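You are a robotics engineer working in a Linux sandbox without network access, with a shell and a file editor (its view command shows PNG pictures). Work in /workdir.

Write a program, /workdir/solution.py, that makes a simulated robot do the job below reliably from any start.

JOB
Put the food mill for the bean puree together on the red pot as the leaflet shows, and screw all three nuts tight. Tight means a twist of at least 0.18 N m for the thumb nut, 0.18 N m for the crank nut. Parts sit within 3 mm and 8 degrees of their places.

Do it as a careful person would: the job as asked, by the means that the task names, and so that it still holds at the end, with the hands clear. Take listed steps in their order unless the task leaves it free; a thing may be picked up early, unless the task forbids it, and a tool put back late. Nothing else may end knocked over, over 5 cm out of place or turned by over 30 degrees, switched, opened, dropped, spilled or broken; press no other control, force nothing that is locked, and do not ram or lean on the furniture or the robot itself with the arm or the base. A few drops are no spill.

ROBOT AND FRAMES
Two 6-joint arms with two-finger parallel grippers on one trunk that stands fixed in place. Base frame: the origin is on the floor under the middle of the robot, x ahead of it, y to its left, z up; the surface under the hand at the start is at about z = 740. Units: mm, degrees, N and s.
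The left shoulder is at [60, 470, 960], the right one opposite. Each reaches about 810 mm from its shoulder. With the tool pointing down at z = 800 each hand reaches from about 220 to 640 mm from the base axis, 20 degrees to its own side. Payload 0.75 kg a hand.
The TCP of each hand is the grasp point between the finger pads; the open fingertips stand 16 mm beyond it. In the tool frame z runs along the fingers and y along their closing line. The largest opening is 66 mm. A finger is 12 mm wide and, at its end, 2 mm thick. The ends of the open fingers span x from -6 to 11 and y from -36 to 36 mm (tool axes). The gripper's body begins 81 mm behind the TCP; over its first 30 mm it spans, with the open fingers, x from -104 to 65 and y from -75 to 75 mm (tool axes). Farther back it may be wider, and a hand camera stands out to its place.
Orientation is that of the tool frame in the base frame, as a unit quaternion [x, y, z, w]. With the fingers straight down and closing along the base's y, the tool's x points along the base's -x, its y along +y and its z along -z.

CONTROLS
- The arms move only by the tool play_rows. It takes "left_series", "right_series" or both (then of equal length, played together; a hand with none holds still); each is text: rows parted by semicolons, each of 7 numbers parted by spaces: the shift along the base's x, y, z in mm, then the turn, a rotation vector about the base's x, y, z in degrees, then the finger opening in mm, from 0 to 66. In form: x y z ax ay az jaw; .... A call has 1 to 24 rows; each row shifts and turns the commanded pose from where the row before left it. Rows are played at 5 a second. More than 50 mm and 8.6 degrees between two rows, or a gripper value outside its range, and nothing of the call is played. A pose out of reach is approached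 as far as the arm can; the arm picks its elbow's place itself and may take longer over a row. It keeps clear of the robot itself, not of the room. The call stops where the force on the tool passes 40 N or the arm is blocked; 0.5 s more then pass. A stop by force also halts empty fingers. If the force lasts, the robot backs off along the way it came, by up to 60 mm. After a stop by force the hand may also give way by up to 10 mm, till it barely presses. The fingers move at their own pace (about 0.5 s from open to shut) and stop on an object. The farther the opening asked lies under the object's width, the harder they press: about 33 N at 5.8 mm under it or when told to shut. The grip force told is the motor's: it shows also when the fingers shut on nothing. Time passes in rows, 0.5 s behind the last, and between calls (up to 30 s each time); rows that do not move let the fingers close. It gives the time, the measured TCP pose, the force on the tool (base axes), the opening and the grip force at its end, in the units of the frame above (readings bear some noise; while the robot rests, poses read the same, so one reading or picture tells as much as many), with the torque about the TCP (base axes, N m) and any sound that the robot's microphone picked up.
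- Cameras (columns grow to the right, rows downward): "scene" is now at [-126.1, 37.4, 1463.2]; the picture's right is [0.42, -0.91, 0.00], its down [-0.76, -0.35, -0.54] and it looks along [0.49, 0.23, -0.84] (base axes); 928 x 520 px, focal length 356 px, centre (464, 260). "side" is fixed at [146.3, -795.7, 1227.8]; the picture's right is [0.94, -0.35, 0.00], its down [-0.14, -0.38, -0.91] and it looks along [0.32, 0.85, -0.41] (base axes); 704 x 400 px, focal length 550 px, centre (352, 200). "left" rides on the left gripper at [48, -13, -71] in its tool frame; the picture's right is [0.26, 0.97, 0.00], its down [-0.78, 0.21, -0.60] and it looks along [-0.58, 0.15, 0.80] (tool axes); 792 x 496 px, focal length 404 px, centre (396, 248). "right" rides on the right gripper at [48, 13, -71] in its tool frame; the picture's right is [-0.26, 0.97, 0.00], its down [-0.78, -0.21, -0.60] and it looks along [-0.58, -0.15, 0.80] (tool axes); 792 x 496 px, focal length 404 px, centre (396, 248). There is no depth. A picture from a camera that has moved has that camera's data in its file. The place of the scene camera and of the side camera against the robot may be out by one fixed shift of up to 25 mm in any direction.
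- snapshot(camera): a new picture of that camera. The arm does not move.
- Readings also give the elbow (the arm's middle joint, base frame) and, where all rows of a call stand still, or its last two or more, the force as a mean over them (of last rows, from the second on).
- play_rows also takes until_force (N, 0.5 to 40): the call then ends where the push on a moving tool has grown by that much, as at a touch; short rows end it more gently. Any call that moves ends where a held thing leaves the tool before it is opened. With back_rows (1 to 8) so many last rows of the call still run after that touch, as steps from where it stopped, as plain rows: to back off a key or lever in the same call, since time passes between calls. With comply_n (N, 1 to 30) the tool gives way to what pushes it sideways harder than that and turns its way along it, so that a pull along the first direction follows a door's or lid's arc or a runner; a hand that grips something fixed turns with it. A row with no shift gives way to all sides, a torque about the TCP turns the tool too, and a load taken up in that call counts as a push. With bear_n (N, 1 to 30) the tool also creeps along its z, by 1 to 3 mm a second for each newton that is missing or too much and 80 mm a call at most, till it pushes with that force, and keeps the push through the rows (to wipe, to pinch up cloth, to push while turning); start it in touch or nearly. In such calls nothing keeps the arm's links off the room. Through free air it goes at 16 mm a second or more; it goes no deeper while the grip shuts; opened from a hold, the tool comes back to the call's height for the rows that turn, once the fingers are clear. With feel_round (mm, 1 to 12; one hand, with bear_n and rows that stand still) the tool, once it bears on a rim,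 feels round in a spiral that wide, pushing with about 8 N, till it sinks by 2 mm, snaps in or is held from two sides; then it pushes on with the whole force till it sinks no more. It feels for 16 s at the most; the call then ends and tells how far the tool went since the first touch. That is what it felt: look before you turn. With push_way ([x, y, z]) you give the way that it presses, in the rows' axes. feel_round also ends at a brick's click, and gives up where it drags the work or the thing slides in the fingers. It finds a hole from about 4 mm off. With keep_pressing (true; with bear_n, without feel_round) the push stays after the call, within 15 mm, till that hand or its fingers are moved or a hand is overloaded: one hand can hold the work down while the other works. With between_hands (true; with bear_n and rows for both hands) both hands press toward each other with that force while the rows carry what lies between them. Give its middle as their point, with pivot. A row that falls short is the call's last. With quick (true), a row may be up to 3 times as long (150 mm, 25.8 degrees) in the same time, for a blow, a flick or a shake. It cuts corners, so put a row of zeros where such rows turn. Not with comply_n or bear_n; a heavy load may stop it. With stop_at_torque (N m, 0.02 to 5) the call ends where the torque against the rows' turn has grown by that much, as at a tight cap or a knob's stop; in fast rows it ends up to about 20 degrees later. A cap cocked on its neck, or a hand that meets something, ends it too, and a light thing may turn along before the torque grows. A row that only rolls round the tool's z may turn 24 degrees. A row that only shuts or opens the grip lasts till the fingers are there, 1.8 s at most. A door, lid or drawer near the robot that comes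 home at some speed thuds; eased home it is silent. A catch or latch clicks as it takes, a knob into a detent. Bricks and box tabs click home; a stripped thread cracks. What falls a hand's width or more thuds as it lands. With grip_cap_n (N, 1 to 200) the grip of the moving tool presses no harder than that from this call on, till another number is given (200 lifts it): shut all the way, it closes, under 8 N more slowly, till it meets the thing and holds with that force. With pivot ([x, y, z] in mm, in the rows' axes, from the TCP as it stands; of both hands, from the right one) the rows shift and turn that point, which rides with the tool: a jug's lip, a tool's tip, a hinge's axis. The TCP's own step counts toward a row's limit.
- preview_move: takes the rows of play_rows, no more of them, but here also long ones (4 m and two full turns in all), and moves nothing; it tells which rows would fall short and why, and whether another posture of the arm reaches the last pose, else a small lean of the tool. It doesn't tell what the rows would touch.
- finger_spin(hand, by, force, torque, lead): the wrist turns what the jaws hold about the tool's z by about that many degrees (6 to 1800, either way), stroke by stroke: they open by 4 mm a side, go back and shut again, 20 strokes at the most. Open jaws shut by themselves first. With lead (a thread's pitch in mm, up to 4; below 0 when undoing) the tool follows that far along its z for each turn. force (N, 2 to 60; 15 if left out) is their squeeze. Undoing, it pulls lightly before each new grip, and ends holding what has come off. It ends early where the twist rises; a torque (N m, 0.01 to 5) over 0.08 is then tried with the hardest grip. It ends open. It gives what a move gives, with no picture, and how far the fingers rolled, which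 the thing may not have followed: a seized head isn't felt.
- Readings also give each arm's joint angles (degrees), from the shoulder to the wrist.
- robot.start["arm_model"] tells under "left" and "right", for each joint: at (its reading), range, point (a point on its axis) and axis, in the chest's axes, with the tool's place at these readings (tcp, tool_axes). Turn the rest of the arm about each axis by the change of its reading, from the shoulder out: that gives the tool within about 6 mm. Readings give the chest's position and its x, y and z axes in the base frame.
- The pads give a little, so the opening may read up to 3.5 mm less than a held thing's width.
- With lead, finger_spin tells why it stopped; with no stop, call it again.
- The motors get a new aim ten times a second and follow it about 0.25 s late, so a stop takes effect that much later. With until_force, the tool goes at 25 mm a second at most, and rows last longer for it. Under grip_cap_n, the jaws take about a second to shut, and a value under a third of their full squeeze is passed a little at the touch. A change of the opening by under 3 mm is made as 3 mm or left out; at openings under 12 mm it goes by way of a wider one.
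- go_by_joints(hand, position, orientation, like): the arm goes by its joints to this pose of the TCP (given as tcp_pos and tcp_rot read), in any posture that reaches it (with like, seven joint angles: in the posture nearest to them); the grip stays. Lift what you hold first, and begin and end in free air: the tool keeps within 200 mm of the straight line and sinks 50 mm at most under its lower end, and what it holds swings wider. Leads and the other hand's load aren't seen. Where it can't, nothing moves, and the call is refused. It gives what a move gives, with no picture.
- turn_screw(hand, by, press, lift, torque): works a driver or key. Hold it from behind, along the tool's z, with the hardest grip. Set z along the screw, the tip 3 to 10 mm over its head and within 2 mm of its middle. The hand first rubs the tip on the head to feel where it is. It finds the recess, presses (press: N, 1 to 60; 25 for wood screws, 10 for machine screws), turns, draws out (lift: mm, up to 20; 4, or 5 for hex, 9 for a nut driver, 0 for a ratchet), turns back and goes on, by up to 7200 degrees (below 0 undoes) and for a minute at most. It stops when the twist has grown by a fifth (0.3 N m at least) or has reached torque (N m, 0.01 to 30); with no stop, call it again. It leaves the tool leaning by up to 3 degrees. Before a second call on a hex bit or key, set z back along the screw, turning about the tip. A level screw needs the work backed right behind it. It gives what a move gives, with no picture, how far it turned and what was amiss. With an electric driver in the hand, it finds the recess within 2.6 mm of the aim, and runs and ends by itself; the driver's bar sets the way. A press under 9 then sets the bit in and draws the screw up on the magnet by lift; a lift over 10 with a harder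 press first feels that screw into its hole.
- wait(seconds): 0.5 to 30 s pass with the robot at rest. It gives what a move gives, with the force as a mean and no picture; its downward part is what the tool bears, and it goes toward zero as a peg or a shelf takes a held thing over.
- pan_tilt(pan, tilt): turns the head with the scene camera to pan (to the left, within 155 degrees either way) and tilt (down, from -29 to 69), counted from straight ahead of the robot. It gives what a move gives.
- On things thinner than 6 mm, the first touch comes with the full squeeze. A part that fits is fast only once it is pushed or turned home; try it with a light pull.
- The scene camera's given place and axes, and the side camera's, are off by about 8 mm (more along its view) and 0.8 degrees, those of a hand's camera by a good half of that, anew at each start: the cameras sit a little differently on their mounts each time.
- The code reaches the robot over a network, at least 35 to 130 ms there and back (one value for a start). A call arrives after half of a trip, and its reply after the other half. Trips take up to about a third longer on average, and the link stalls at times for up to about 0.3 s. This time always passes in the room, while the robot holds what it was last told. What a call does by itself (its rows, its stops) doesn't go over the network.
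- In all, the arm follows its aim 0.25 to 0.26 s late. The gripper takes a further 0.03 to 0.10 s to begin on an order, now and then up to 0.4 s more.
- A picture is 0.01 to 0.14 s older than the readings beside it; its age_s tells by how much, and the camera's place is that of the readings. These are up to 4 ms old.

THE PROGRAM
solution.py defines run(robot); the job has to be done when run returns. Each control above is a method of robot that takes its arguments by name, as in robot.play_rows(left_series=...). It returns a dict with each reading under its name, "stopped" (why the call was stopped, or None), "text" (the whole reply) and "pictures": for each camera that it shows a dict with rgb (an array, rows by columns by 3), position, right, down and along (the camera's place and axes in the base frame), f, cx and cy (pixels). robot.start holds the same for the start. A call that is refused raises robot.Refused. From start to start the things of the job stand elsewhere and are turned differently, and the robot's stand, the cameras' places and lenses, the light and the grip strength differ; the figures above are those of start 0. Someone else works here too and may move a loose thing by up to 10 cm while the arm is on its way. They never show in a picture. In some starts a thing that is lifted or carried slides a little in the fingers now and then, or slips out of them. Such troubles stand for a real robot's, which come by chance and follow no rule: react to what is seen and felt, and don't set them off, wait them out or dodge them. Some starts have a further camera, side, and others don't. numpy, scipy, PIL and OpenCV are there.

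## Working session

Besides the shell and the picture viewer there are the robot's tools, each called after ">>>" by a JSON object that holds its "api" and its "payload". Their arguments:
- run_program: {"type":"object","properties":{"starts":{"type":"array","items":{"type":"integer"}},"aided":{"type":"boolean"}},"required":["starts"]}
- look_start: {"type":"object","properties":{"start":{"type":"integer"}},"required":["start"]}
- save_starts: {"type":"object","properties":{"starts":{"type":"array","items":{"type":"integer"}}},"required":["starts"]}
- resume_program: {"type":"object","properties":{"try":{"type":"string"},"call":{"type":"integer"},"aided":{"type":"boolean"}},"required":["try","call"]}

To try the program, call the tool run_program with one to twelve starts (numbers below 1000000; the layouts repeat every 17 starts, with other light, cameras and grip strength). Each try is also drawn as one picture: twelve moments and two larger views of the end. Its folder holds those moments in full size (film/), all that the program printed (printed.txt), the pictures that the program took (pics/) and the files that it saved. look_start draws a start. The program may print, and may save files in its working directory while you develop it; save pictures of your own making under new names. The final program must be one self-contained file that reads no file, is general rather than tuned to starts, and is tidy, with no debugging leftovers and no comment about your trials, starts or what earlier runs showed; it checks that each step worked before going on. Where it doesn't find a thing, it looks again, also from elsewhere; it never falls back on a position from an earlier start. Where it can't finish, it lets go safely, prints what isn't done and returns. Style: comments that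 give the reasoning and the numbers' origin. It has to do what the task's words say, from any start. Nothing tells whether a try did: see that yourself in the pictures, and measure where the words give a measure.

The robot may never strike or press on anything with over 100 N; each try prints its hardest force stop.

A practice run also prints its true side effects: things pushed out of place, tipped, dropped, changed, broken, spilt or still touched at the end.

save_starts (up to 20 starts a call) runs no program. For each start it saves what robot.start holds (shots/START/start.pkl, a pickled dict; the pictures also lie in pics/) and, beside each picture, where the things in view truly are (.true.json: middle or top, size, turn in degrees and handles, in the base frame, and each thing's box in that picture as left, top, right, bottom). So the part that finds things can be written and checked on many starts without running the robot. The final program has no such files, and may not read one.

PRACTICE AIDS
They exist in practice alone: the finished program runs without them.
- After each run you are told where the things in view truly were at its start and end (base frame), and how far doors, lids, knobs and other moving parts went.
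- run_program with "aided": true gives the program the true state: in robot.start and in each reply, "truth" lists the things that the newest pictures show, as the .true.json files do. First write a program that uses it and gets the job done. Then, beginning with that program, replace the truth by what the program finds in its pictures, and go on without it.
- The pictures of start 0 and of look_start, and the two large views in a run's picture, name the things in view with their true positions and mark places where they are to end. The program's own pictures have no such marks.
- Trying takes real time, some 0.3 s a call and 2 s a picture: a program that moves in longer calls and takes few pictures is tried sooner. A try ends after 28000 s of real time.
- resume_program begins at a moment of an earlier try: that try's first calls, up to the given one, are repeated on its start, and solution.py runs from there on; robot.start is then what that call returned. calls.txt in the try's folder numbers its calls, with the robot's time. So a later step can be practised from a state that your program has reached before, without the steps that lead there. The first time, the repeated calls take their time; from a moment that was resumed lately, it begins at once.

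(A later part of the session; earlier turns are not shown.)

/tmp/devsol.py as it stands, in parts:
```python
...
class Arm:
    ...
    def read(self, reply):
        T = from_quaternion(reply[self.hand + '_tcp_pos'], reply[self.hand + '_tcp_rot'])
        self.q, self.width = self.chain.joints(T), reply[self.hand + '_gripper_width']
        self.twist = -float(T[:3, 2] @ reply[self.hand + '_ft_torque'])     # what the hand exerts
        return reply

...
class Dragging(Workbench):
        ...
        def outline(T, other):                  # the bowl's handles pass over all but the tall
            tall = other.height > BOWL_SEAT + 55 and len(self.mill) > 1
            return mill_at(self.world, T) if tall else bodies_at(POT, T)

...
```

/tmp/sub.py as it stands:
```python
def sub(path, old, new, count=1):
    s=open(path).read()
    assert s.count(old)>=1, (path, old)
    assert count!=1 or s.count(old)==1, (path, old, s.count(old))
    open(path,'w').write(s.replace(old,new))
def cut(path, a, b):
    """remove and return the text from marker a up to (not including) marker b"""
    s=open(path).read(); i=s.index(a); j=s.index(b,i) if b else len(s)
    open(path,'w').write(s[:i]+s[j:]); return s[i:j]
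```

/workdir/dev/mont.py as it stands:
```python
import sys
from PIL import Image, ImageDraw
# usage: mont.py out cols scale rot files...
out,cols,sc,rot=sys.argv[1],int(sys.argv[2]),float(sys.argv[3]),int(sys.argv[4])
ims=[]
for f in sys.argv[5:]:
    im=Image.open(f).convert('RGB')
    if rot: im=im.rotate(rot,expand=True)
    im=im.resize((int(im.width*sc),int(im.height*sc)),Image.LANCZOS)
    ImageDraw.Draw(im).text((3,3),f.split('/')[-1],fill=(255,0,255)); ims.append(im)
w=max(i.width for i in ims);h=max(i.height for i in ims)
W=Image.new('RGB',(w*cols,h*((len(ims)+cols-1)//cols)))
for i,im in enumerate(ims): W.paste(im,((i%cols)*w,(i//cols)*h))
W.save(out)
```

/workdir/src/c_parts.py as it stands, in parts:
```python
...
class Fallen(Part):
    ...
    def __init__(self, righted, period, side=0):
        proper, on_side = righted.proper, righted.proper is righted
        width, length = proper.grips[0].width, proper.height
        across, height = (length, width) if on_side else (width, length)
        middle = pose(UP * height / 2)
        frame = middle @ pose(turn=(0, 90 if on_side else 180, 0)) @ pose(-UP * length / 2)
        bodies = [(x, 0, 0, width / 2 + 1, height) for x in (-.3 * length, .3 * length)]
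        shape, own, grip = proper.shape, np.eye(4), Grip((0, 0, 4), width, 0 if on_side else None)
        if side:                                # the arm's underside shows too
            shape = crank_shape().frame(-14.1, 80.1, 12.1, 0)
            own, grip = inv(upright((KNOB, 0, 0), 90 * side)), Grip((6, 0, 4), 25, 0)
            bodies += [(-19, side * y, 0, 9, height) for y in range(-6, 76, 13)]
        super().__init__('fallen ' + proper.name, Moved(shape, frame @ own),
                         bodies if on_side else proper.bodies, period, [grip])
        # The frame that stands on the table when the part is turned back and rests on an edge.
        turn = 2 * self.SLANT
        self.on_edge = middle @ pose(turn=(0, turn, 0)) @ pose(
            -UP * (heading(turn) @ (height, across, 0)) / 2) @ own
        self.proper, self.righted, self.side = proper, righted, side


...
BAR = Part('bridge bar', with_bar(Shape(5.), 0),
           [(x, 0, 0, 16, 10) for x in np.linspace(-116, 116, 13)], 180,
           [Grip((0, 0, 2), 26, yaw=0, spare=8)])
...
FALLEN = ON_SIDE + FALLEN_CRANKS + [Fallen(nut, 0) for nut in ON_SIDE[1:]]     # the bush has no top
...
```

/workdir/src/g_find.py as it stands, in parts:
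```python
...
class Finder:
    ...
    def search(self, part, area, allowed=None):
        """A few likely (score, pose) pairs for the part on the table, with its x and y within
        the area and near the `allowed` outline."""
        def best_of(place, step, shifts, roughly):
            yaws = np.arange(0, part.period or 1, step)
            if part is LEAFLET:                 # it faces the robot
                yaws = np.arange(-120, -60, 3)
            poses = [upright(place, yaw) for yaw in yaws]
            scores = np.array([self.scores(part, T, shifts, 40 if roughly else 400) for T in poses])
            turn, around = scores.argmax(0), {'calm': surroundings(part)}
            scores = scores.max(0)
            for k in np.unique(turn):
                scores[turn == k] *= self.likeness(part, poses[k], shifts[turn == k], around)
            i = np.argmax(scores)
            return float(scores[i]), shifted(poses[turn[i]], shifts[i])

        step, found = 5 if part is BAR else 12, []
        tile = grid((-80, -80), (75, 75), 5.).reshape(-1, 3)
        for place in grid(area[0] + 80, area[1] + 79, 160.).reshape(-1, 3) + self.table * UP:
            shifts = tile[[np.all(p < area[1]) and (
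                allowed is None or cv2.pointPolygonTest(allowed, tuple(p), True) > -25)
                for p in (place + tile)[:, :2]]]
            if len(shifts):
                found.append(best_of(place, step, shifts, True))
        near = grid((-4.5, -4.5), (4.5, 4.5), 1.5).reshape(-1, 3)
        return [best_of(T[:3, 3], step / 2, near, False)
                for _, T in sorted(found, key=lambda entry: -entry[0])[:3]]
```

View /tmp/m.png

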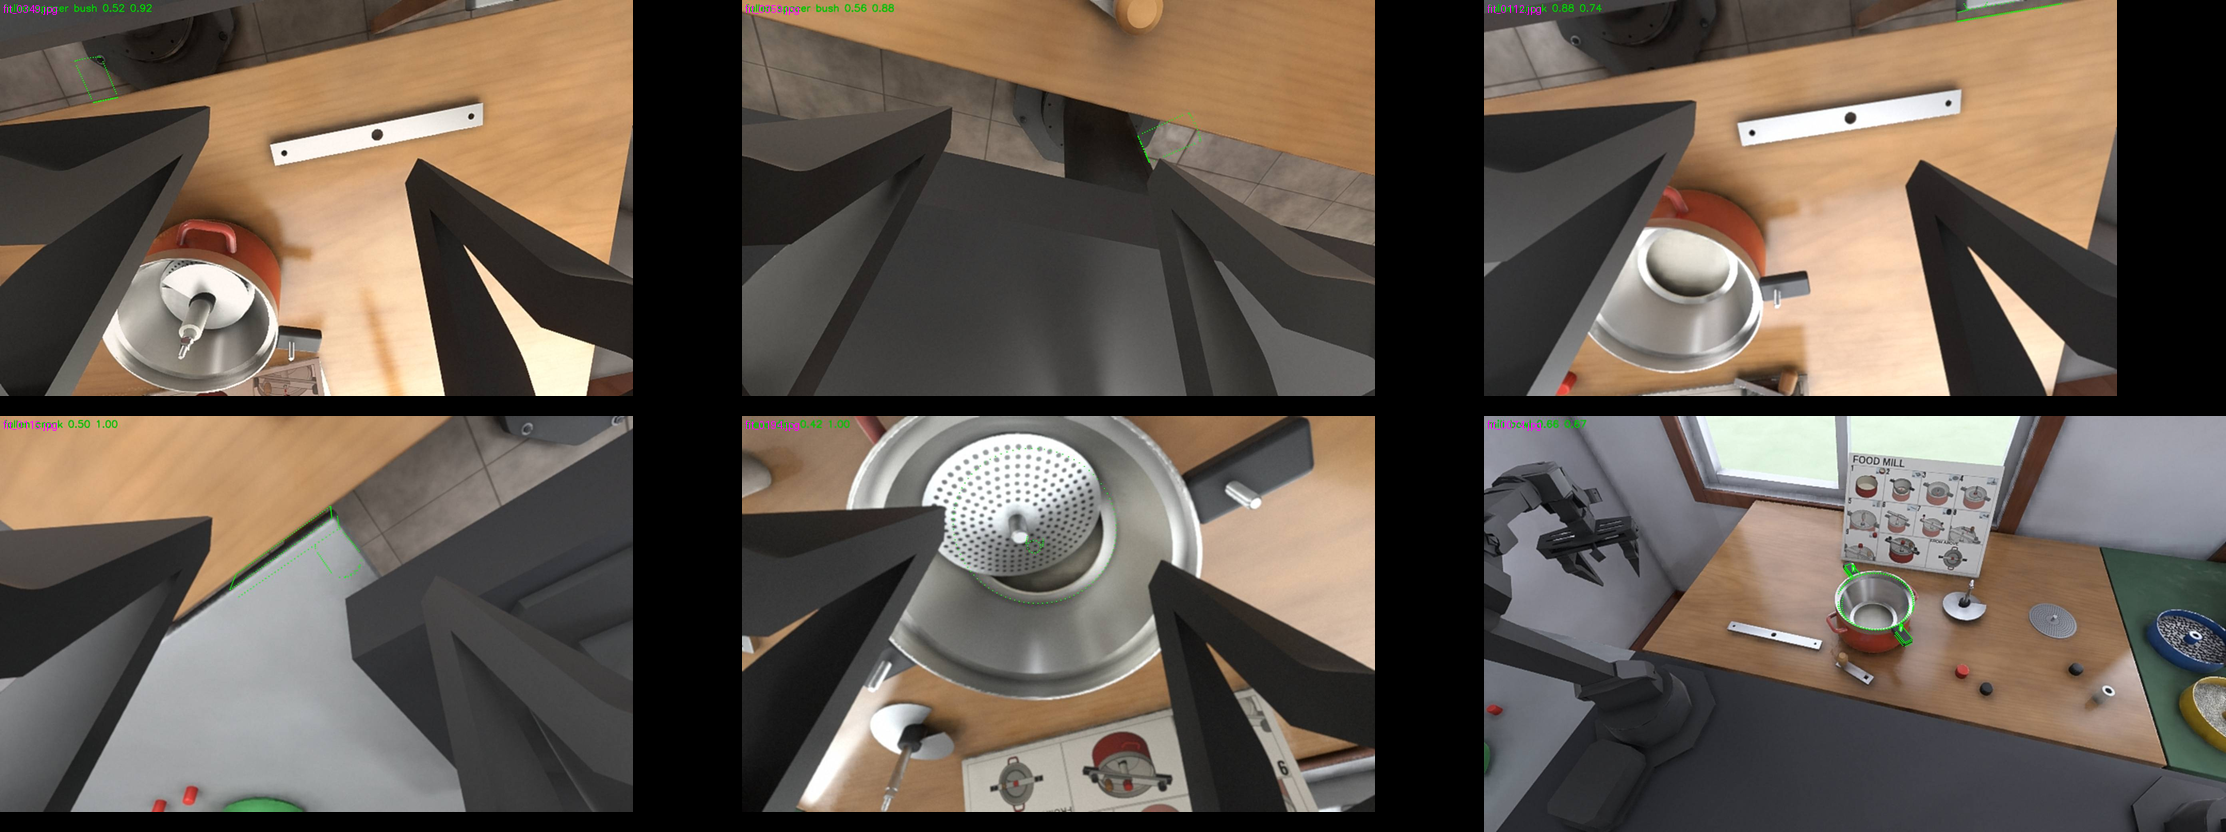

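```bash
cd /workdir/runs && for f in 0[12][0-9]_*/notes.txt 03*/notes.txt; do grep -B2 -A4 "STOPPED.*held thing left" $f | grep -v "TROUBLE\|checkpoint" | cut -c1-95 | sed "s|^|$(dirname $f) |"; done | grep -v " --$" | head -120; grep -l "held thing left" 03[5-6]*/printed.txt
```

```text
020_start13 [34 96s] plan mill bowl ('left', 180, 0, 0, False)
020_start13 [42 110s] gripped mill bowl 2.2 [0.05 0.   0.34]
020_start13 [43 112s] STOPPED stopped in row 9 (left hand): the held thing left the tool; the commanded pos
020_start13 [43 112s] end cpu 29
021_start10 [69 153s] up20 5.6 ([524.0, 465.0, 795.0], 78.0, 5, [733.0, 858.0]) [0.3, -0.8, -7.3] [-0.26, -
021_start10 [71 155s] up45 6.5 ([525.0, 460.0, 817.0], 78.0, 9, [743.0, 891.0])
021_start10 [72 157s] STOPPED stopped in row 7 (left hand): the held thing left the tool; the commanded pos
021_start10 [75 164s] end cpu 23
021_start13 [91 191s] up20 2.8 ([570.0, 484.0, 796.0], 78.0, 6, [735.0, 857.0]) [-0.2, -0.3, -7.9] [0.02, 0
021_start13 [93 193s] up45 3.8 ([565.0, 487.0, 807.0], 78.0, 18, [724.0, 889.0])
021_start13 [94 195s] STOPPED stopped in row 5 (left hand): the held thing left the tool; the commanded pos
021_start13 [95 196s] end cpu 23
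023_start10 [169 386s] plan paddle ('left', 345, 0, 0, False)
023_start10 [179 404s] gripped paddle 12.3 [ 0.11 -0.    2.19]
023_start10 [180 407s] STOPPED stopped in row 9 (left hand): the held thing left the tool; the commanded po
023_start10 [186 416s] found paddle worth 0.35 [563.46 368.55 738.44] 43.4 None
023_start10 [189 427s] plan paddle ('left', 0, 0, 0, False)
024_start36 [203 496s] plan paddle ('left', 120, 28, 0, array([562., 318.]))
024_start36 [212 515s] gripped paddle 12.0 [0.28 0.   1.11]
024_start36 [213 517s] STOPPED stopped in row 8 (left hand): the held thing left the tool; the commanded po
024_start36 [220 528s] found paddle worth 0.35 [487.31 -41.59 739.35] -160.07 None
024_start36 [224 544s] plan paddle ('left', 120, 28, 0, array([562., 332.]))
024_start41 [63 172s] plan sieve disc ('right', 0, 0, 0, array([ 408., -102.]))
024_start41 [71 185s] gripped sieve disc 10.8 [ 0.77 -0.   -0.  ]
024_start41 [72 188s] STOPPED stopped in row 6 (right hand): the held thing left the tool; the commanded po
024_start41 [79 196s] found sieve disc worth 0.58 [ 286.15 -366.65  740.39] 0.01 None
024_start41 [82 202s] plan sieve disc ('right', 0, 0, 0, array([ 408., -102.]))
024_start43 [202 476s] plan paddle ('left', 45, 0, 0, False)
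024_start43 [210 490s] gripped paddle 12.1 [0.27 0.   0.67]
024_start43 [211 494s] STOPPED stopped in row 10 (left hand): the held thing left the tool; the commanded p
024_start43 [217 502s] found paddle worth 0.22 [537.68 396.63 737.44] -110.72 None
024_start43 [220 512s] found paddle worth 0.49 [543.29 399.81 737.51] -40.68 [537.66 396.62 737.42]
024_start43 [510 1156s] gripped crank 24.2 [ 0.06 -0.    1.08]
024_start43 [512 1159s]   in hand was [66.8   4.99 34.22] [ 21.95  21.95 -88.04]
024_start43 [514 1166s] STOPPED stopped in row 9 (left hand): the held thing left the tool; the commanded p
024_start43 [521 1176s] found crank worth 0.29 [441.75 508.01 739.44] -86.19 None
024_start43 [521 1176s] bowl askew -2.36
024_start48 [344 768s] stroke 6.05 -0.22 ft hand): the torque grew by the amount asked; the
024_start48 [348 772s] regrip: nut up 0.65 [410.3  333.71] err [ 0.22 -0.81 -0.56 -0.01 -0.01] w 24.6 drag 
024_start48 [372 793s] STOPPED stopped in row 1 (left hand): the held thing left the tool; the commanded po
024_start48 [381 807s] seen [None, True, True, False]
024_start48 [381 807s]   moved thumb nut 0.03 0.88 [12.51 10.83 -0.98 -3.67  3.39 -0.01]
024_start48 [381 807s] placed thumb nut [ -1.19 -16.33   0.3 ] 5.13 0.0
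024_start48 [396 831s]   in hand was [ 0.35  0.09 19.77] [ -0.   0. -15.]
024_start48 [396 831s]   moved thumb nut 0.61 0.92 [-0.88  0.77 -0.01  4.77  7.55 -0.17]
024_start48 [398 836s] STOPPED stopped in row 9 (left hand): the held thing left the tool; the commanded po
024_start48 [404 844s] found thumb nut worth 0.32 [541.42 409.14 739.58] -0.0 None
024_start48 [407 850s] refuted thumb nut [541.42 409.14 739.58]
024_start48 [480 992s]   in hand was [ 0.22  0.39 18.19] [  0.   0. 120.]
024_start48 [480 992s]   moved thumb nut 0.74 0.84 [ 0.56 -0.03 -0.11  0.89 -4.57 -0.15]
024_start48 [482 996s] STOPPED stopped in row 8 (left hand): the held thing left the tool; the commanded po
024_start48 [490 1011s] seen [True, True, None, True]
024_start48 [490 1011s] not seen on its seat thumb nut
024_start48 [505 1035s]   in hand was [ 0.51  0.89 19.22] [  0.   0. 120.]
024_start48 [505 1035s]   moved thumb nut 0.65 0.72 [ 0.72  0.2   0.25  0.28 -4.59 -0.23]
024_start48 [506 1038s] STOPPED stopped in row 8 (left hand): the held thing left the tool; the commanded p
024_start48 [514 1052s] seen [True, True, False, True]
024_start48 [514 1052s]   moved thumb nut 0.28 0.86 [-0.51  0.22 13.79  4.59 -5.82  0.02]
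024_start48 [514 1052s] placed thumb nut [ 1.76  0.81 13.67] 6.28 0.0
024_start48 [527 1074s] gripped thumb nut 24.1 [0.76 0.   2.65]
024_start48 [529 1076s]   in hand was [ 0.38  0.66 17.05] [  0.   0. 120.]
024_start48 [530 1079s] STOPPED stopped in row 8 (left hand): the held thing left the tool; the commanded p
024_start48 [535 1087s] end cpu 204
027_start50 [580 1166s] plan crank ('left', 180, 0, 0, False)
027_start50 [590 1182s] gripped crank 23.2 [-1.25  0.   -5.87]
027_start50 [591 1184s] STOPPED stopped in row 3 (left hand): the held thing left the tool; the commanded p
027_start50 [598 1194s] found crank worth 0.4 [605.7  396.81 739.1 ] 174.88 None
027_start50 [600 1202s] seen [True, True, True, None, None, True]
027_start51 [59 156s] plan sieve disc ('right', 30, 20, 0, array([520., -18.]))
027_start51 [70 177s] gripped sieve disc 10.6 [-0.29 -0.   -1.2 ]
027_start51 [71 180s] STOPPED stopped in row 7 (right hand): the held thing left the tool; the commanded po
027_start51 [78 189s] found sieve disc worth 0.54 [ 625.59 -228.66  738.68] 0.02 None
027_start51 [80 195s] seen [True, True]
027_start51 [163 370s] plan paddle ('left', 300, 20, 0, array([562., 416.]))
027_start51 [174 400s] gripped paddle 12.0 [-1.6  -0.   -4.06]
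027_start51 [175 402s] STOPPED stopped in row 8 (left hand): the held thing left the tool; the commanded po
027_start51 [182 414s] found paddle worth 0.36 [ 366.91 -110.2   737.48] -6.74 None
027_start51 [184 423s] seen [True, True, True]
027_start51 [189 448s] plan paddle ('left', 300, 20, 0, array([576., 402.]))
027_start51 [199 473s] gripped paddle 12.0 [-1.34  0.   -3.39]
027_start51 [200 476s] STOPPED stopped in row 8 (left hand): the held thing left the tool; the commanded po
027_start51 [207 487s] found paddle worth 0.35 [ 368.89 -110.32  737.46] -13.03 None
027_start51 [209 496s] seen [True, True, True]
027_start51 [602 1284s] plan crank ('right', 210, 0, 0, array([331.,  42.]))
027_start51 [615 1304s] gripped crank 24.0 [1.33 0.   0.46]
027_start51 [616 1307s] STOPPED stopped in row 9 (right hand): the held thing left the tool; the commanded 
027_start51 [622 1314s] found crank worth 0.36 [ 338.73 -262.36  739.32] 167.48 None
027_start51 [624 1323s] seen [True, True, True, None, None, True]
027_start56 [161 402s] plan sieve disc ('left', 0, 40, 0, array([576., 444.]))
027_start56 [169 415s] gripped sieve disc 10.9 [-1.56 -0.   -0.32]
027_start56 [170 418s] STOPPED stopped in row 7 (left hand): the held thing left the tool; the commanded po
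027_start56 [178 432s] found sieve disc worth 0.66 [ 339.03 -126.06  737.44] -0.01 None
027_start56 [181 439s] seen [True, True]
027_start66 [28 83s] plan mill bowl ('left', 270, 0, 0, False)
027_start66 [38 100s] gripped mill bowl 55.2 [ 0.32  0.   -0.96]
027_start66 [39 102s] STOPPED stopped in row 7 (left hand): the held thing left the tool; the commanded pos
027_start66 [45 109s] found mill bowl worth 0.4 [502.01 416.72 739.91] 82.34 None
027_start66 [48 117s] site pot at [414.47 158.95] 83.22 to [414.47 158.95] 83.22 []
027_start67 [71 156s] gripped sieve disc 10.9 [-0.12  0.   -0.3 ]
027_start67 [73 159s]   in hand was [-2.84 -0.76 23.79] [ -3.67 -27.84 -14.7 ]
027_start67 [75 166s] STOPPED stopped in row 11 (right hand): the held thing left the tool; the commanded p
027_start67 [82 178s] found sieve disc worth 0.57 [537.59  -3.89 740.7 ] -0.02 None
027_start67 [84 184s] seen [True, None]
027_start67 [142 299s] plan paddle ('right', 330, 20, 0, array([520., -18.]))
027_start67 [151 315s] gripped paddle 12.2 [0.06 0.   2.07]
027_start67 [152 318s] STOPPED stopped in row 10 (right hand): the held thing left the tool; the commanded 
027_start67 [158 326s] found paddle worth 0.28 [ 428.37 -185.43  739.41] 67.94 None
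027_start67 [160 335s] seen [True, None, True]
030_start72 [687 1357s] plan crank nut ('left', 180, 0, 0, False)
030_start72 [697 1374s] gripped crank nut 26.2 [2.53 0.   4.16]
030_start72 [698 1377s] STOPPED stopped in row 10 (left hand): the held thing left the tool; the commanded 
030_start72 [706 1389s] found crank nut worth 0.22 [315.04  67.81 742.24] -0.0 None
030_start72 [708 1395s] seen [True, True, True, None, None, True, True]
030_start75 [141 324s] plan paddle ('right', 120, 20, 0, array([436., -74.]))
030_start75 [149 339s] gripped paddle 12.1 [-0.31 -0.   -0.68]
030_start75 [150 342s] STOPPED stopped in row 9 (right hand): the held thing left the tool; the commanded p
030_start75 [156 350s] found paddle worth 0.27 [551.11 -78.65 739.42] -93.1 None
030_start75 [159 362s] seen [True, True, True]
038_start20 [85 209s] plan sieve disc ('left', 240, 0, 0, False)
038_start20 [93 222s] gripped sieve disc 10.8 [-0.32  0.   -0.27]
036_start84/printed.txt
036_start85/printed.txt
036_start89/printed.txt
```

```bash
cd /workdir && python - <<'EOF'
exec(open('/tmp/sub.py').read())
sub('src/g_find.py','''        the area and near the `allowed` outline."""''','''        the area and near the `allowed` outline. A fallen part has so many looks that something
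        beyond the table's edge would pass for it, so that has to lie well within."""''')
sub('src/g_find.py','''        step, found = 5 if part is BAR else 12, []''','''        step, margin, found = 5 if part is BAR else 12, 15 if part in FALLEN else -25, []''')
sub('src/g_find.py','''tuple(p), True) > -25)''','''tuple(p), True) > margin)''')
sub('src/c_parts.py','''        self.proper, self.righted, self.side = proper, righted, side''','''        self.proper, self.righted, self.side = proper, righted, side''')
EOF
grep -n "\.side" src/*.py; grep "placed mill bowl\|inserted\|lined up\|not seen" runs/038_start27/notes.txt | head -6; grep -H Trouble runs/03[56]*/printed.txt | cut -c1-130 | grep -v start85; grep -h "placed mill bowl" runs/03[08]*/notes.txt runs/027*/notes.txt | cut -d']' -f2-
```

```text
src/c_parts.py:46:        self.proper, self.righted, self.side = proper, righted, side
src/g_find.py:27:MARKS_OF_FALLEN.update({form: {'pale': [(-18.7, form.side * y, 24.6) for y in range(0, 75, 12)],
[47 132s] lined up [ 0.45 -0.16 16.46  0.05 -0.12 -0.16]
[50 136s] inserted [ 0.85  0.92 -0.91  1.23 -0.35 -0.2 ]
[55 145s] placed mill bowl [ 2.23  5.86 -0.56] 0.59 0.92
[55 145s] TROUBLE the mill bowl is not seen lying on its seat
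[63 161s] placed mill bowl [ 1.45  3.   -0.03] 0.13 1.14
runs/035_start83/printed.txt:Trouble with the bridge bar: the bridge bar is not seen lying on its seat.
runs/035_start83/printed.txt:Trouble with the bridge bar: the bridge bar is not seen lying on its seat.
runs/036_start84/printed.txt:Trouble with the sieve disc: the right arm was stopped: stopped in row 8 (right hand): the held thing
runs/036_start84/printed.txt:Trouble with the sieve disc: the left arm was stopped: stopped in row 5 (left hand): the held thing l
runs/036_start86/printed.txt:Trouble with the bridge bar: the bridge bar is not seen lying on its seat.
runs/036_start87/printed.txt:Trouble with the bridge bar: the bridge bar is not seen lying on its seat.
runs/036_start89/printed.txt:Trouble with the bridge bar: the left arm was stopped: stopped in row 7 (left hand): the held thing l
runs/036_start89/printed.txt:Trouble with the bridge bar: the bridge bar is not seen lying on its seat.
runs/036_start90/printed.txt:Trouble with the thumb nut: the thumb nut is not seen on its thread.
runs/036_start90/printed.txt:Trouble with the crank: the left arm was stopped: stopped in row 1 (left hand): the force on the tool
runs/036_start90/printed.txt:Trouble with the crank: the bowl stays askew on the pot.
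runs/036_start90/printed.txt:Trouble with the crank: the bowl stays askew on the pot.
runs/036_start90/printed.txt:Trouble with the crank: the bowl stays askew on the pot.
runs/036_start90/printed.txt:Trouble with the crank: the bowl stays askew on the pot.
runs/036_start90/printed.txt:Trouble with the crank: the bowl stays askew on the pot.
 placed mill bowl [-2.2  -0.29  0.27] 0.32 -1.32
 placed mill bowl [-0.71 -0.06 -0.02] 0.05 -0.2
 placed mill bowl [ 1.07 -1.16 -0.  ] 0.37 0.65
 placed mill bowl [0.05 0.35 0.58] 0.16 -0.56
 placed mill bowl [ 0.19 -0.44  0.22] 0.45 0.82
 placed mill bowl [-1.31 -1.69 -0.16] 0.45 -0.62
 placed mill bowl [-0.9   0.32 -0.1 ] 0.27 -0.71
 placed mill bowl [-0.72  0.17  0.58] 0.31 -0.57
 placed mill bowl [-2.12 -1.6   0.49] 0.04 -0.3
 placed mill bowl [-0.19 -1.    0.19] 0.11 -0.01
 placed mill bowl [-1.22 -0.04 -0.46] 0.27 0.12
 placed mill bowl [-0.17  0.13  0.03] 0.06 -0.21
 placed mill bowl [ 0.09 -2.23  0.02] 0.17 -0.62
 placed mill bowl [-0.83  2.1  -0.74] 0.15 0.16
 placed mill bowl [1.2  1.3  0.06] 0.04 -0.07
 placed mill bowl [-0.72 -1.96  0.61] 0.44 -0.53
 placed mill bowl [-0.51 -0.56  0.58] 0.22 0.28
 placed mill bowl [ 2.23  5.86 -0.56] 0.59 0.92
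 placed mill bowl [ 1.45  3.   -0.03] 0.13 1.14
 placed mill bowl [-2.06 -0.56  0.34] 0.2 -0.58
 placed mill bowl [-1.17  0.42 -0.19] 0.23 0.29
 placed mill bowl [-0.19 -0.33  0.28] 0.15 -0.84
 placed mill bowl [-1.7   0.03 -0.45] 0.35 -0.38
 placed mill bowl [ 0.24  0.18 -0.1 ] 0.05 -0.17
 placed mill bowl [-1.96 -1.15  0.05] 0.33 -0.63
 placed mill bowl [-2.08 -0.23  0.07] 0.27 -1.14
 placed mill bowl [-1.13 -0.12  0.42] 0.32 -0.47
 placed mill bowl [ 0.43  1.09 -0.1 ] 0.27 -0.17
 placed mill bowl [-0.28 -0.2   0.21] 0.11 -0.88
 placed mill bowl [-0.16 -1.53 -0.24] 0.29 0.12
 placed mill bowl [0.26 0.5  0.01] 0.14 -0.16
 placed mill bowl [-0.4  -1.53 -0.01] 0.28 -0.66
 placed mill bowl [ 0.25  0.28 -0.17] 0.09 -0.1
```

```bash
cd /workdir && for f in runs/027*/notes.txt runs/030*/notes.txt; do echo "$f: $(grep -B7 "placed bridge bar\|not seen on its seat bridge" $f | grep "inserted\|shaft\|placed\|not seen" | cut -d']' -f2- | tr '\n' '|' | cut -c1-260)"; done
```

```text
runs/027_start50/notes.txt:  inserted [ 1.5   1.98 10.76  0.81 -3.14  0.92]| shaft 4.6| placed bridge bar [0.21 0.72 0.12] 0.05 1.02|
runs/027_start51/notes.txt:  inserted [-0.71 -2.34 -0.31  0.06 -0.14 -0.14]| placed bridge bar [0.51 1.28 0.2 ] 0.07 -0.8|
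runs/027_start52/notes.txt:  inserted [-0.26  0.82  0.04  0.35  0.31  0.73]| placed bridge bar [ 0.78 -0.67 -0.08] 0.2 -0.06|
runs/027_start53/notes.txt:  inserted [ 0.07  0.82  0.02  0.55 -0.01 -0.08]| placed bridge bar [ 0.86 -0.54  0.49] 0.11 0.09|
runs/027_start54/notes.txt:  inserted [-0.78 -1.48  9.82 -0.38  0.81 -0.14]| shaft 4.6| placed bridge bar [-0.15  0.91 -0.35] 0.13 -0.12|
runs/027_start56/notes.txt:  inserted [-1.49 -2.09 10.62 -0.86 -0.19  0.53]| shaft 4.6| placed bridge bar [1.11 1.29 0.02] 0.19 1.29|
runs/027_start59/notes.txt:  inserted [-2.32 -2.44 10.53 -0.81  0.9   0.04]| shaft 4.8| placed bridge bar [0.94 1.3  0.42] 0.05 1.23|
runs/027_start60/notes.txt:  inserted [-1.75  0.06 10.67 -0.73  2.28  0.14]| shaft 4.6| placed bridge bar [-0.48 -0.93 -0.25] 0.05 1.0|
runs/027_start61/notes.txt:  inserted [ 0.9  -0.11  1.09  0.23  0.46 -0.19]| placed bridge bar [-0.48  0.45  0.5 ] 0.07 -0.28|
runs/027_start63/notes.txt:  inserted [-0.43 -0.71 -0.22 -0.33  0.15  0.07]| placed bridge bar [ 0.21 -0.56  0.83] 0.08 -0.09|
runs/027_start66/notes.txt:  inserted [ 0.55 -0.01 10.23  0.05 -3.2  -0.21]| shaft 11.2| placed bridge bar [-0.19 -1.04  0.42] 0.02 -0.05|
runs/027_start67/notes.txt:  inserted [-0.58 -1.83  0.06 -0.26 -0.09 -0.12]| placed bridge bar [ 1.14  1.08 -0.07] 0.04 -0.31|
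runs/030_start68/notes.txt:  inserted [-0.89 -1.29 -0.72 -0.33 -0.33  0.18]| placed bridge bar [ 0.65  0.94 -0.1 ] 0.18 0.18|
runs/030_start69/notes.txt:  inserted [ 2.14  2.3  10.55  0.9  -0.69  0.23]| shaft 4.6| placed bridge bar [-0.35  1.14  0.06] 0.12 1.14|
runs/030_start70/notes.txt:  inserted [-1.01 -0.12  0.41 -0.27 -0.04  0.36]| placed bridge bar [1.26 0.11 0.59] 0.08 0.18|
runs/030_start71/notes.txt:  inserted [-0.76 -2.6  10.53 -1.09 -0.16  0.15]| shaft 4.5| placed bridge bar [1.4  1.39 0.18] 0.12 1.34|
runs/030_start72/notes.txt:  inserted [ 0.41  0.73  0.15  0.31 -0.    0.04]| placed bridge bar [ 0.02 -0.45  0.19] 0.01 0.16|
runs/030_start73/notes.txt:  inserted [-0.63 -0.4  -0.2  -0.21  0.01 -0.14]| placed bridge bar [-0.25 -0.17  0.41] 0.05 -0.54|
runs/030_start74/notes.txt:  inserted [-0.41  0.87 -0.41  0.16  0.32  0.01]| placed bridge bar [-0.07 -0.14  0.03] 0.16 -0.24|
runs/030_start75/notes.txt:  inserted [-0.65  0.66 -0.58 -0.02  0.21  0.25]| placed bridge bar [ 0.12 -0.52 -0.18] 0.23 -0.03|
runs/030_start76/notes.txt:  inserted [ 0.34  1.11 -0.21  0.45 -0.09  0.19]| placed bridge bar [-0.72 -1.04  0.38] 0.04 -0.15|
runs/030_start77/notes.txt:  inserted [ 0.17 -0.88 -1.18 -0.06  0.04  0.09]| placed bridge bar [ 0.23 -0.49 -0.1 ] 0.05 0.27|
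runs/030_start78/notes.txt:  inserted [ 0.79  1.36 11.21  0.72 -0.66 -0.1 ]| shaft 4.5| placed bridge bar [-0.14 -0.61  0.71] 0.07 -0.08|
runs/030_start79/notes.txt:  inserted [ 0.53  0.08  9.57 -0.48  0.37  0.04]| shaft 4.6| placed bridge bar [-0.22 -0.02 -1.01] 0.5 0.2|
```

```bash
cd /workdir && ls old; d=$(ls -d old/src_03[0-2]* | head -1); echo $d; diff $d/l_mill.py src/l_mill.py; diff $d/f_arm.py src/f_arm.py; cat /tmp/idx.py; head -3 runs/036_start86/calls.txt | cut -c1-200
```

```text
final_035.py
src_024
src_026
src_027
src_030
src_034
src_036
src_before_rework
src_v1
old/src_030
18a19,20
>     offered = None              # how many parts the mill had when one was last brought over it
> 
48a51
>         self.offered = len(self.mill)
import sys,glob,os,json
d=sys.argv[1]; a,b=float(sys.argv[2]),float(sys.argv[3])
calls=[l.split() for l in open(d+'/calls.txt')]
snaps=[c for c in calls if c[3]=='snapshot']
pics=sorted(glob.glob(d+'/pics/*.png'),key=lambda f:int(os.path.basename(f).split('_')[0]))[:]
pics=[p for p in pics if not os.path.basename(p).startswith('000')]
print(len(snaps),len(pics))
print(' '.join('%s@%s(c%s)'%(os.path.basename(p)[:-4],s[1],s[0]) for p,s in zip(pics,snaps) if a<=float(s[1])<=b))
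1 4.1 s play_rows
2 8.3 s play_rows
3 9.5 s pan_tilt
```

```bash
cd /workdir && for r in 035_start83 036_start86 036_start87 036_start89; do echo $r; python /tmp/idx.py runs/$r 0 2000 | tail -1 | tr ' ' '\n' | grep scene | tr '\n' ' '; echo; done; diff old/src_030/i_hands.py src/i_hands.py | head -150
```

```text
035_start83
005_scene@9.2(c4) 029_scene@75.5(c22) 034_scene@86.6(c26) 073_scene@144.1(c58) 100_scene@189.5(c81) 137_scene@247.6(c114) 164_scene@293.7(c138) 201_scene@358.7(c172) 226_scene@443.1(c194) 261_scene@503.0(c227) 307_scene@582.2(c271) 311_scene@593.8(c275) 357_scene@668.4(c319) 361_scene@680.0(c323) 394_scene@731.5(c355) 416_scene@771.0(c376) 536_scene@984.5(c492) 559_scene@1030.5(c515) 688_scene@1255.9(c641) 713_scene@1327.7(c665) 746_scene@1381.3(c698) 767_scene@1422.4(c719) 
036_start86
005_scene@9.6(c4) 039_scene@73.3(c30) 067_scene@117.2(c52) 098_scene@168.3(c78) 103_scene@177.3(c82) 138_scene@231.7(c113) 162_scene@273.4(c134) 189_scene@331.3(c158) 223_scene@387.1(c190) 262_scene@451.4(c227) 286_scene@512.3(c249) 323_scene@572.4(c284) 369_scene@648.6(c328) 373_scene@659.5(c332) 407_scene@711.1(c365) 432_scene@772.2(c389) 544_scene@979.8(c497) 573_scene@1076.3(c525) 679_scene@1272.9(c628) 728_scene@1358.2(c676) 751_scene@1405.9(c699) 
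036_start87
006_scene@10.4(c4) 037_scene@111.6(c27) 066_scene@173.5(c51) 090_scene@217.9(c72) 094_scene@227.7(c76) 131_scene@287.2(c109) 155_scene@330.3(c131) 182_scene@382.1(c156) 216_scene@443.6(c188) 239_scene@486.5(c210) 266_scene@552.9(c235) 300_scene@615.1(c268) 325_scene@676.7(c292) 360_scene@738.1(c326) 414_scene@832.2(c378) 418_scene@843.9(c382) 457_scene@913.8(c420) 568_scene@1133.6(c528) 593_scene@1197.9(c552) 708_scene@1407.6(c664) 739_scene@1465.0(c695) 763_scene@1554.2(c718) 
036_start89
005_scene@10.1(c4) 037_scene@73.2(c28) 065_scene@119.6(c49) 070_scene@129.3(c53) 110_scene@189.5(c87) 135_scene@231.2(c109) 161_scene@278.9(c132) 196_scene@337.3(c164) 220_scene@381.8(c186) 245_scene@432.6(c209) 280_scene@491.7(c242) 289_scene@508.3(c251) 312_scene@551.6(c273) 343_scene@606.8(c303) 361_scene@637.6(c321) 365_scene@650.4(c325) 413_scene@735.0(c371) 417_scene@746.2(c375) 454_scene@811.6(c411) 475_scene@854.3(c432) 582_scene@1056.8(c535) 602_scene@1100.1(c555) 726_scene@1342.0(c676) 784_scene@1443.4(c733) 806_scene@1492.5(c755) 
44a45
>         self.suspects = set()                   # the parts that a mishap may have tipped over
45a47
>         self.complete_view = None               # the last head picture with no part missing
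52c54,55
<         return [thing for thing in self.standing if thing.part is part and thing not in self.mill]
---
>         return [thing for thing in self.standing
>                 if thing.part.proper is part and thing not in self.mill]
56a60,64
>     def forms(self, part):
>         """The ways in which the part may be lying."""
>         return [part.proper] + [form for form in FALLEN
>                                 if form.proper is part.proper and form.proper in self.suspects]
> 
58c66
<         known = [thing.part for thing in [*self.standing, *self.held.values()] if thing]
---
>         known = [thing.part.proper for thing in [*self.standing, *self.held.values()] if thing]
70a79,91
>     def measure_fingers(self, arm, view):
>         """They tell where the camera sits. Their long edges also fit some mm off, where only the
>         tips miss, so the first fit is begun from all over the range of the camera's mount."""
>         fingers, shape = self.fingers[arm.hand], finger_shape(arm.width)
>         seen, covariance = self.world.expect(view, fingers)
>         shifts = [(0, 0, 0)] if fingers.fits else [
>             (x, y, z) for x in (-4, 4) for y in (-4, 4) for z in range(-10, 11, 5)]
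>         fit = max((fit_twice(view, shape, seen @ pose(shift), covariance) for shift in shifts),
>                   key=lambda fit: fit.support)
>         note('fingers', arm.hand, fit.support)
>         if fit.support > GOOD_FIT:
>             self.world.learn(fingers, fit)
> 
73c94
<         view, fingers = arm.look(), self.fingers[arm.hand]
---
>         view = arm.look()
77,80c98,99
<         if arm.width > 60 and len(fingers.fits) < 6:            # they tell where the camera sits
<             fit = fit_twice(view, finger_shape(arm.width), *self.world.expect(view, fingers))
<             if fit.support > GOOD_FIT:
<                 self.world.learn(fingers, fit)
---
>         if arm.width > 60 and len(self.fingers[arm.hand].fits) < 6:
>             self.measure_fingers(arm, view)
165,166c184,185
<     def finder(self, view, without=None):
<         finder = Finder(self.world, view)
---
>     def finder(self, view, without=None, before=None):
>         finder = Finder(self.world, view, before)
183a203,211
>     def which_way_up(self, view, part, fit):
>         """A nut's outline is much the same however it lies. Tell the form that has the most points
>         on edges beyond what a poor fit would have, and its fit."""
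>         place = (self.world.eye(view) @ fit.T)[:3, 3]
>         fits = [(part, fit)] + [(form, self.fit_anew(view, form, upright(place, yaw)))
>                                 for form in self.forms(part)
>                                 for yaw in range(0, form.period or 1, 20)]
>         return max(fits, key=lambda entry: entry[1].count * (entry[1].support - GOOD_FIT))
> 
188c216,217
<         candidates = finder.search(part, area, None if part is LEAFLET else self.table_top)
---
>         candidates = [(form, *found) for form in self.forms(part) for found in finder.search(
>             form, area, None if part is LEAFLET else self.table_top)]
190c219
<             candidates.insert(0, (EXPECTED, self.world.eye(view) @ self.fit(view, former).T))
---
>             candidates.insert(0, (part, EXPECTED, self.world.eye(view) @ self.fit(view, former).T))
192c221
<         for score, T in candidates:
---
>         for form, score, T in candidates:
194c223
<                 other = self.fit_anew(view, part, T)
---
>                 other = self.fit_anew(view, form, T)
197c226
<                     fit, most = other, worth
---
>                     part, fit, most = form, other, worth
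199a229,230
>         if view.joints is not None and len(self.forms(part)) > 1:      # the head is too far away
>             part, fit = self.which_way_up(view, part, fit)
201c232
<         if former:
---
>         if former and former.part is part:
213c244
<         if thing is not former: note('found', part.name, 'worth', most, thing.place, yaw_of(thing.T), former and former.place)
---
>         if thing is not former: note('found', part.name, part.period, 'worth', most, thing.place, yaw_of(thing.T), former and former.place)
216c247
<     def find_missing(self, view):
---
>     def find_missing(self, view, before=None):
219c250
<         finder = self.finder(view)
---
>         finder = self.finder(view, before=before)
223c254
<                 finder.explain(part, thing.T)
---
>                 finder.explain(thing.part, thing.T)
240c271,273
<         self.find_missing(view)
---
>         self.find_missing(view, self.complete_view)
>         if not self.missing():
>             self.complete_view = view
362a396
>         found.inspected = True
365a400,406
> 
>     def look_closer(self, thing):
>         """Inspect the thing with the nearer hand, from the side if it is near that arm's stand."""
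>         arm = min(self.left, self.right, key=lambda arm: norm(thing.place - arm.chain.shoulder))
>         away = (thing.place - arm.chain.shoulder)[:2]
>         yaw = bearing(away) + (np.copysign(90, away[1]) if norm(away) < 400 else 0)
>         self.inspect(arm, thing, upright((0, 0, 0), yaw) @ DOWN)
```

```bash
cd /workdir && pick(){ ls runs/$1/pics/*_left.png | awk -F/ -v a=$2 '{split($NF,p,"_"); if (p[1]+0<a) print p[1]+0, $0}' | sort -n | tail -3 | cut -d' ' -f2; }; python dev/mont.py /tmp/m.png 3 0.75 0 $(pick 035_start83 307) $(pick 036_start86 369) $(pick 036_start87 414) $(pick 036_start89 413); sed -n 255,272p runs/035_start83/calls.txt | tr '\n' ';'
```

```text
255 554.1 s play_rows;256 556.8 s play_rows;257 558.3 s play_rows;258 559.3 s play_rows;259 563.1 s play_rows;260 566.9 s play_rows;261 567.7 s play_rows;262 568.7 s play_rows;263 570.3 s play_rows;264 572.7 s play_rows;265 572.8 s snapshot;266 574.3 s play_rows;267 575.1 s play_rows;268 580.3 s play_rows;269 581.3 s play_rows;270 582.1 s play_rows;271 582.2 s snapshot;272 587.8 s play_rows;
```

View /tmp/m.png

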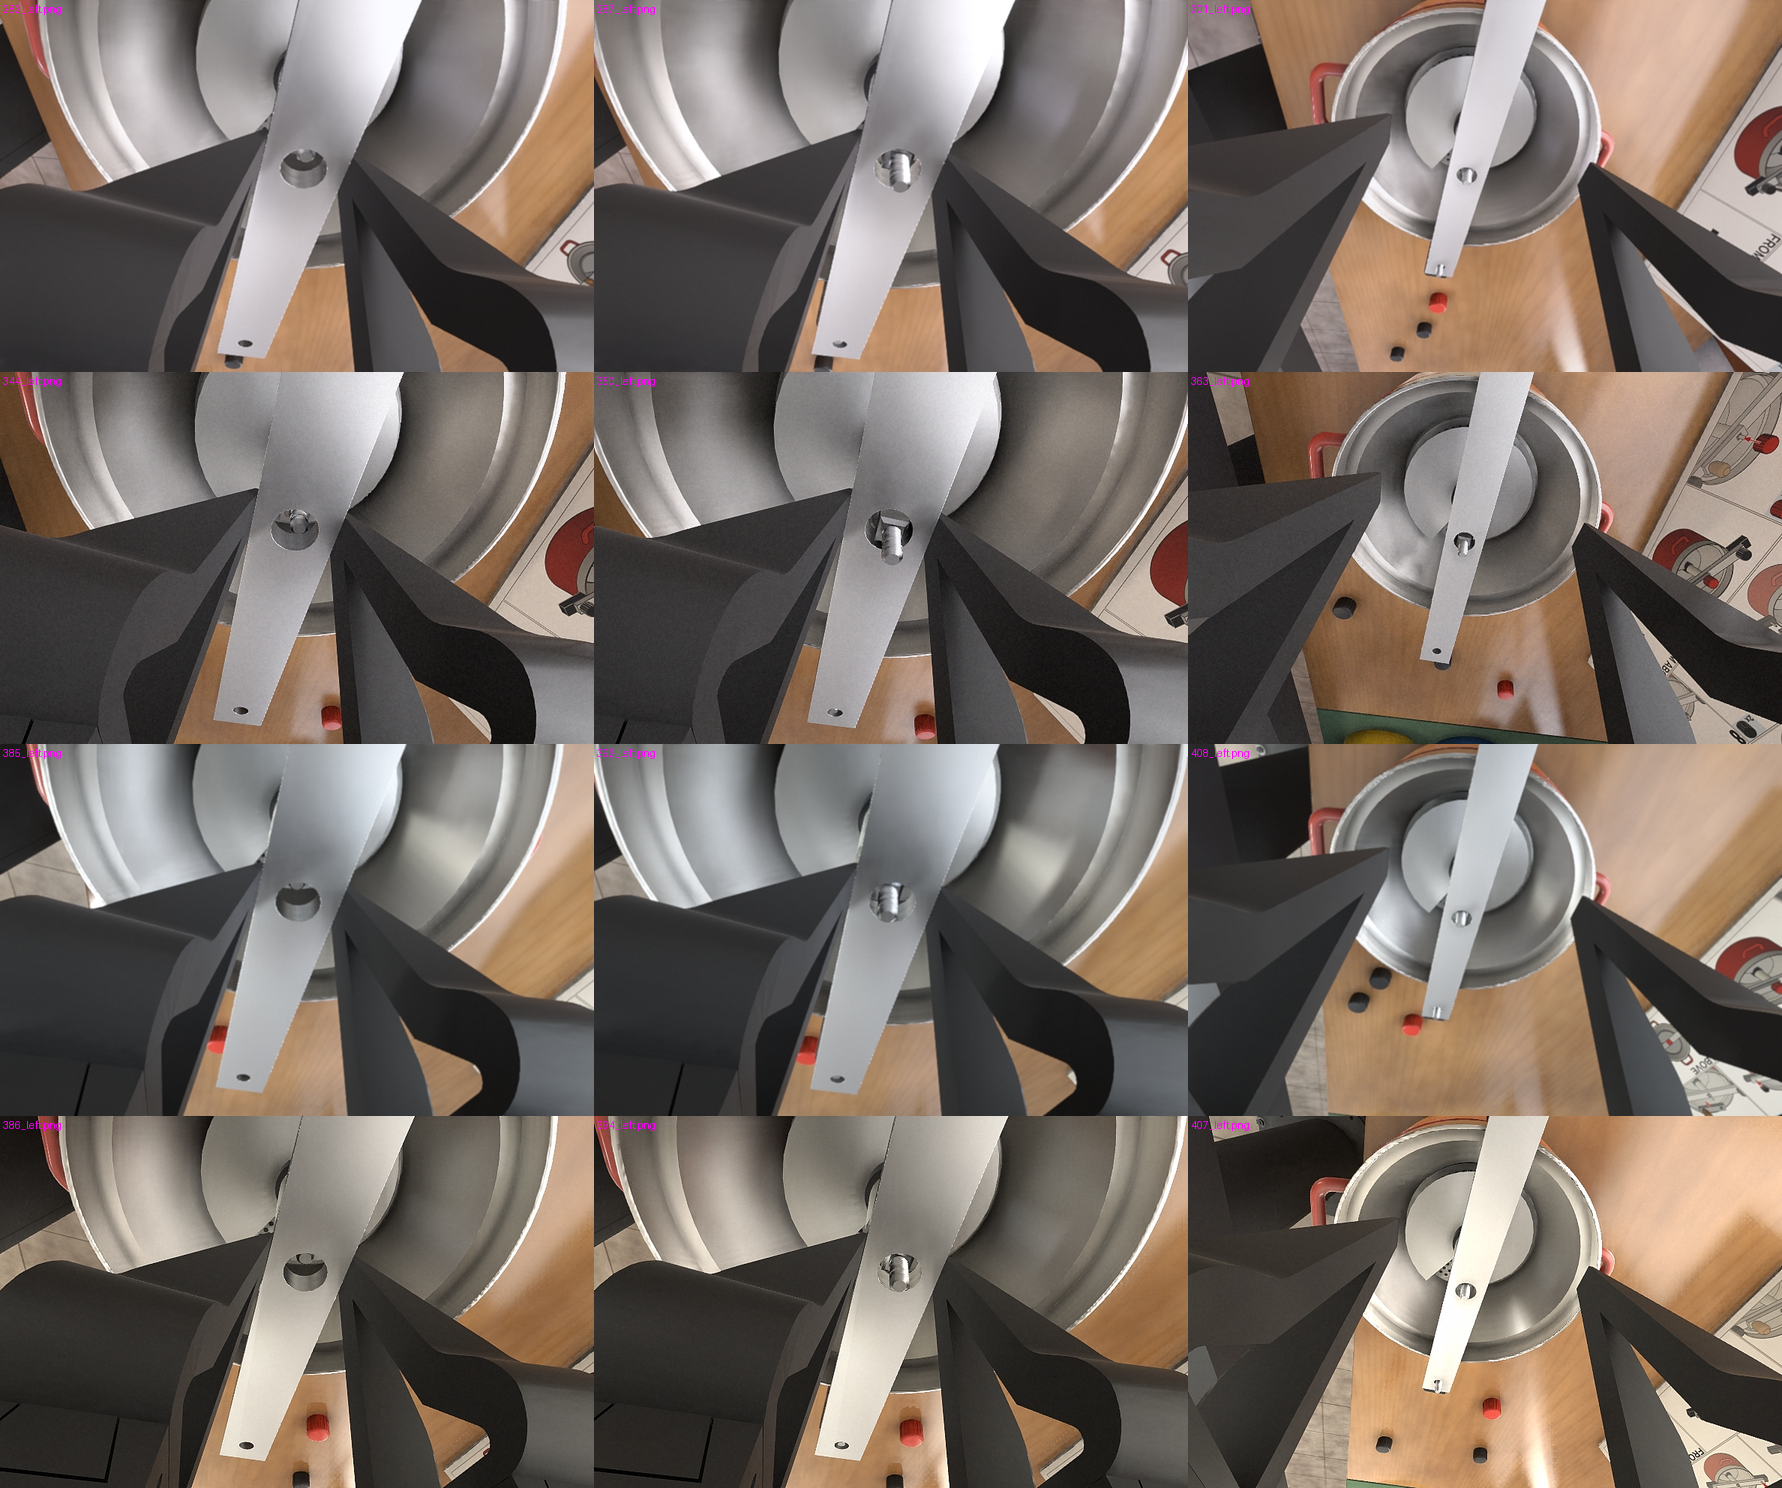

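```bash
cd /workdir && cat build.py && python build.py final && wc solution.py && ls old | tail -20 && diff <(cat old/final_035.py) solution.py | wc -l
```

```text
import sys,glob,re,ast
# build.py final | build.py [extra files...]: concatenates src/ (and development extras) into solution.py
final=sys.argv[1:]==['final']
text=''.join(open(f).read() for f in sorted(glob.glob('/workdir/src/[0a-z]_*.py'))+([] if final else sys.argv[1:]))
if final:
    text=''.join(l for l in text.splitlines(True) if not re.match(r'\s*(if thing is not former: )?(note|trace|checkpoint)\(',l))
    for i,l in enumerate(text.splitlines()):
        if len(l)>100: print('long',i+1,len(l),l.strip()[:70])
    assert not re.search(r'(?<!np.)\b(note|trace|checkpoint)\(',text)
    # names that are bound but never used
    tree=ast.parse(text)
    for f in ast.walk(tree):
        if isinstance(f,ast.FunctionDef):
            names=[n for n in ast.walk(f) if isinstance(n,ast.Name)]
            used={n.id for n in names if isinstance(n.ctx,ast.Load)}
            for x in {n.id for n in names if isinstance(n.ctx,ast.Store)}|{a.arg for a in f.args.args}:
                if x not in used and x not in('_','self'): print('unused',x,'in',f.name)
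    for w in set(re.findall(r'(?:def|class) (\w+)',text))|set(re.findall(r'\b[A-Z][A-Z_]{2,}\b',text))|set(re.findall(r'self\.(\w+)',text)):
        if len(re.findall(r'\b%s\b'%w,text))==1 and w not in('run',): print('once',w)
open('/workdir/solution.py','w').write(text)
compile(text,'solution.py','exec')
once TCP
once MORPH_CLOSE
once INTER_AREA
once __len__
once MORPH_OPEN
once INTER_LINEAR
  2790  17892 140925 solution.py
final_035.py
src_024
src_026
src_027
src_030
src_034
src_036
src_before_rework
src_v1
160
```

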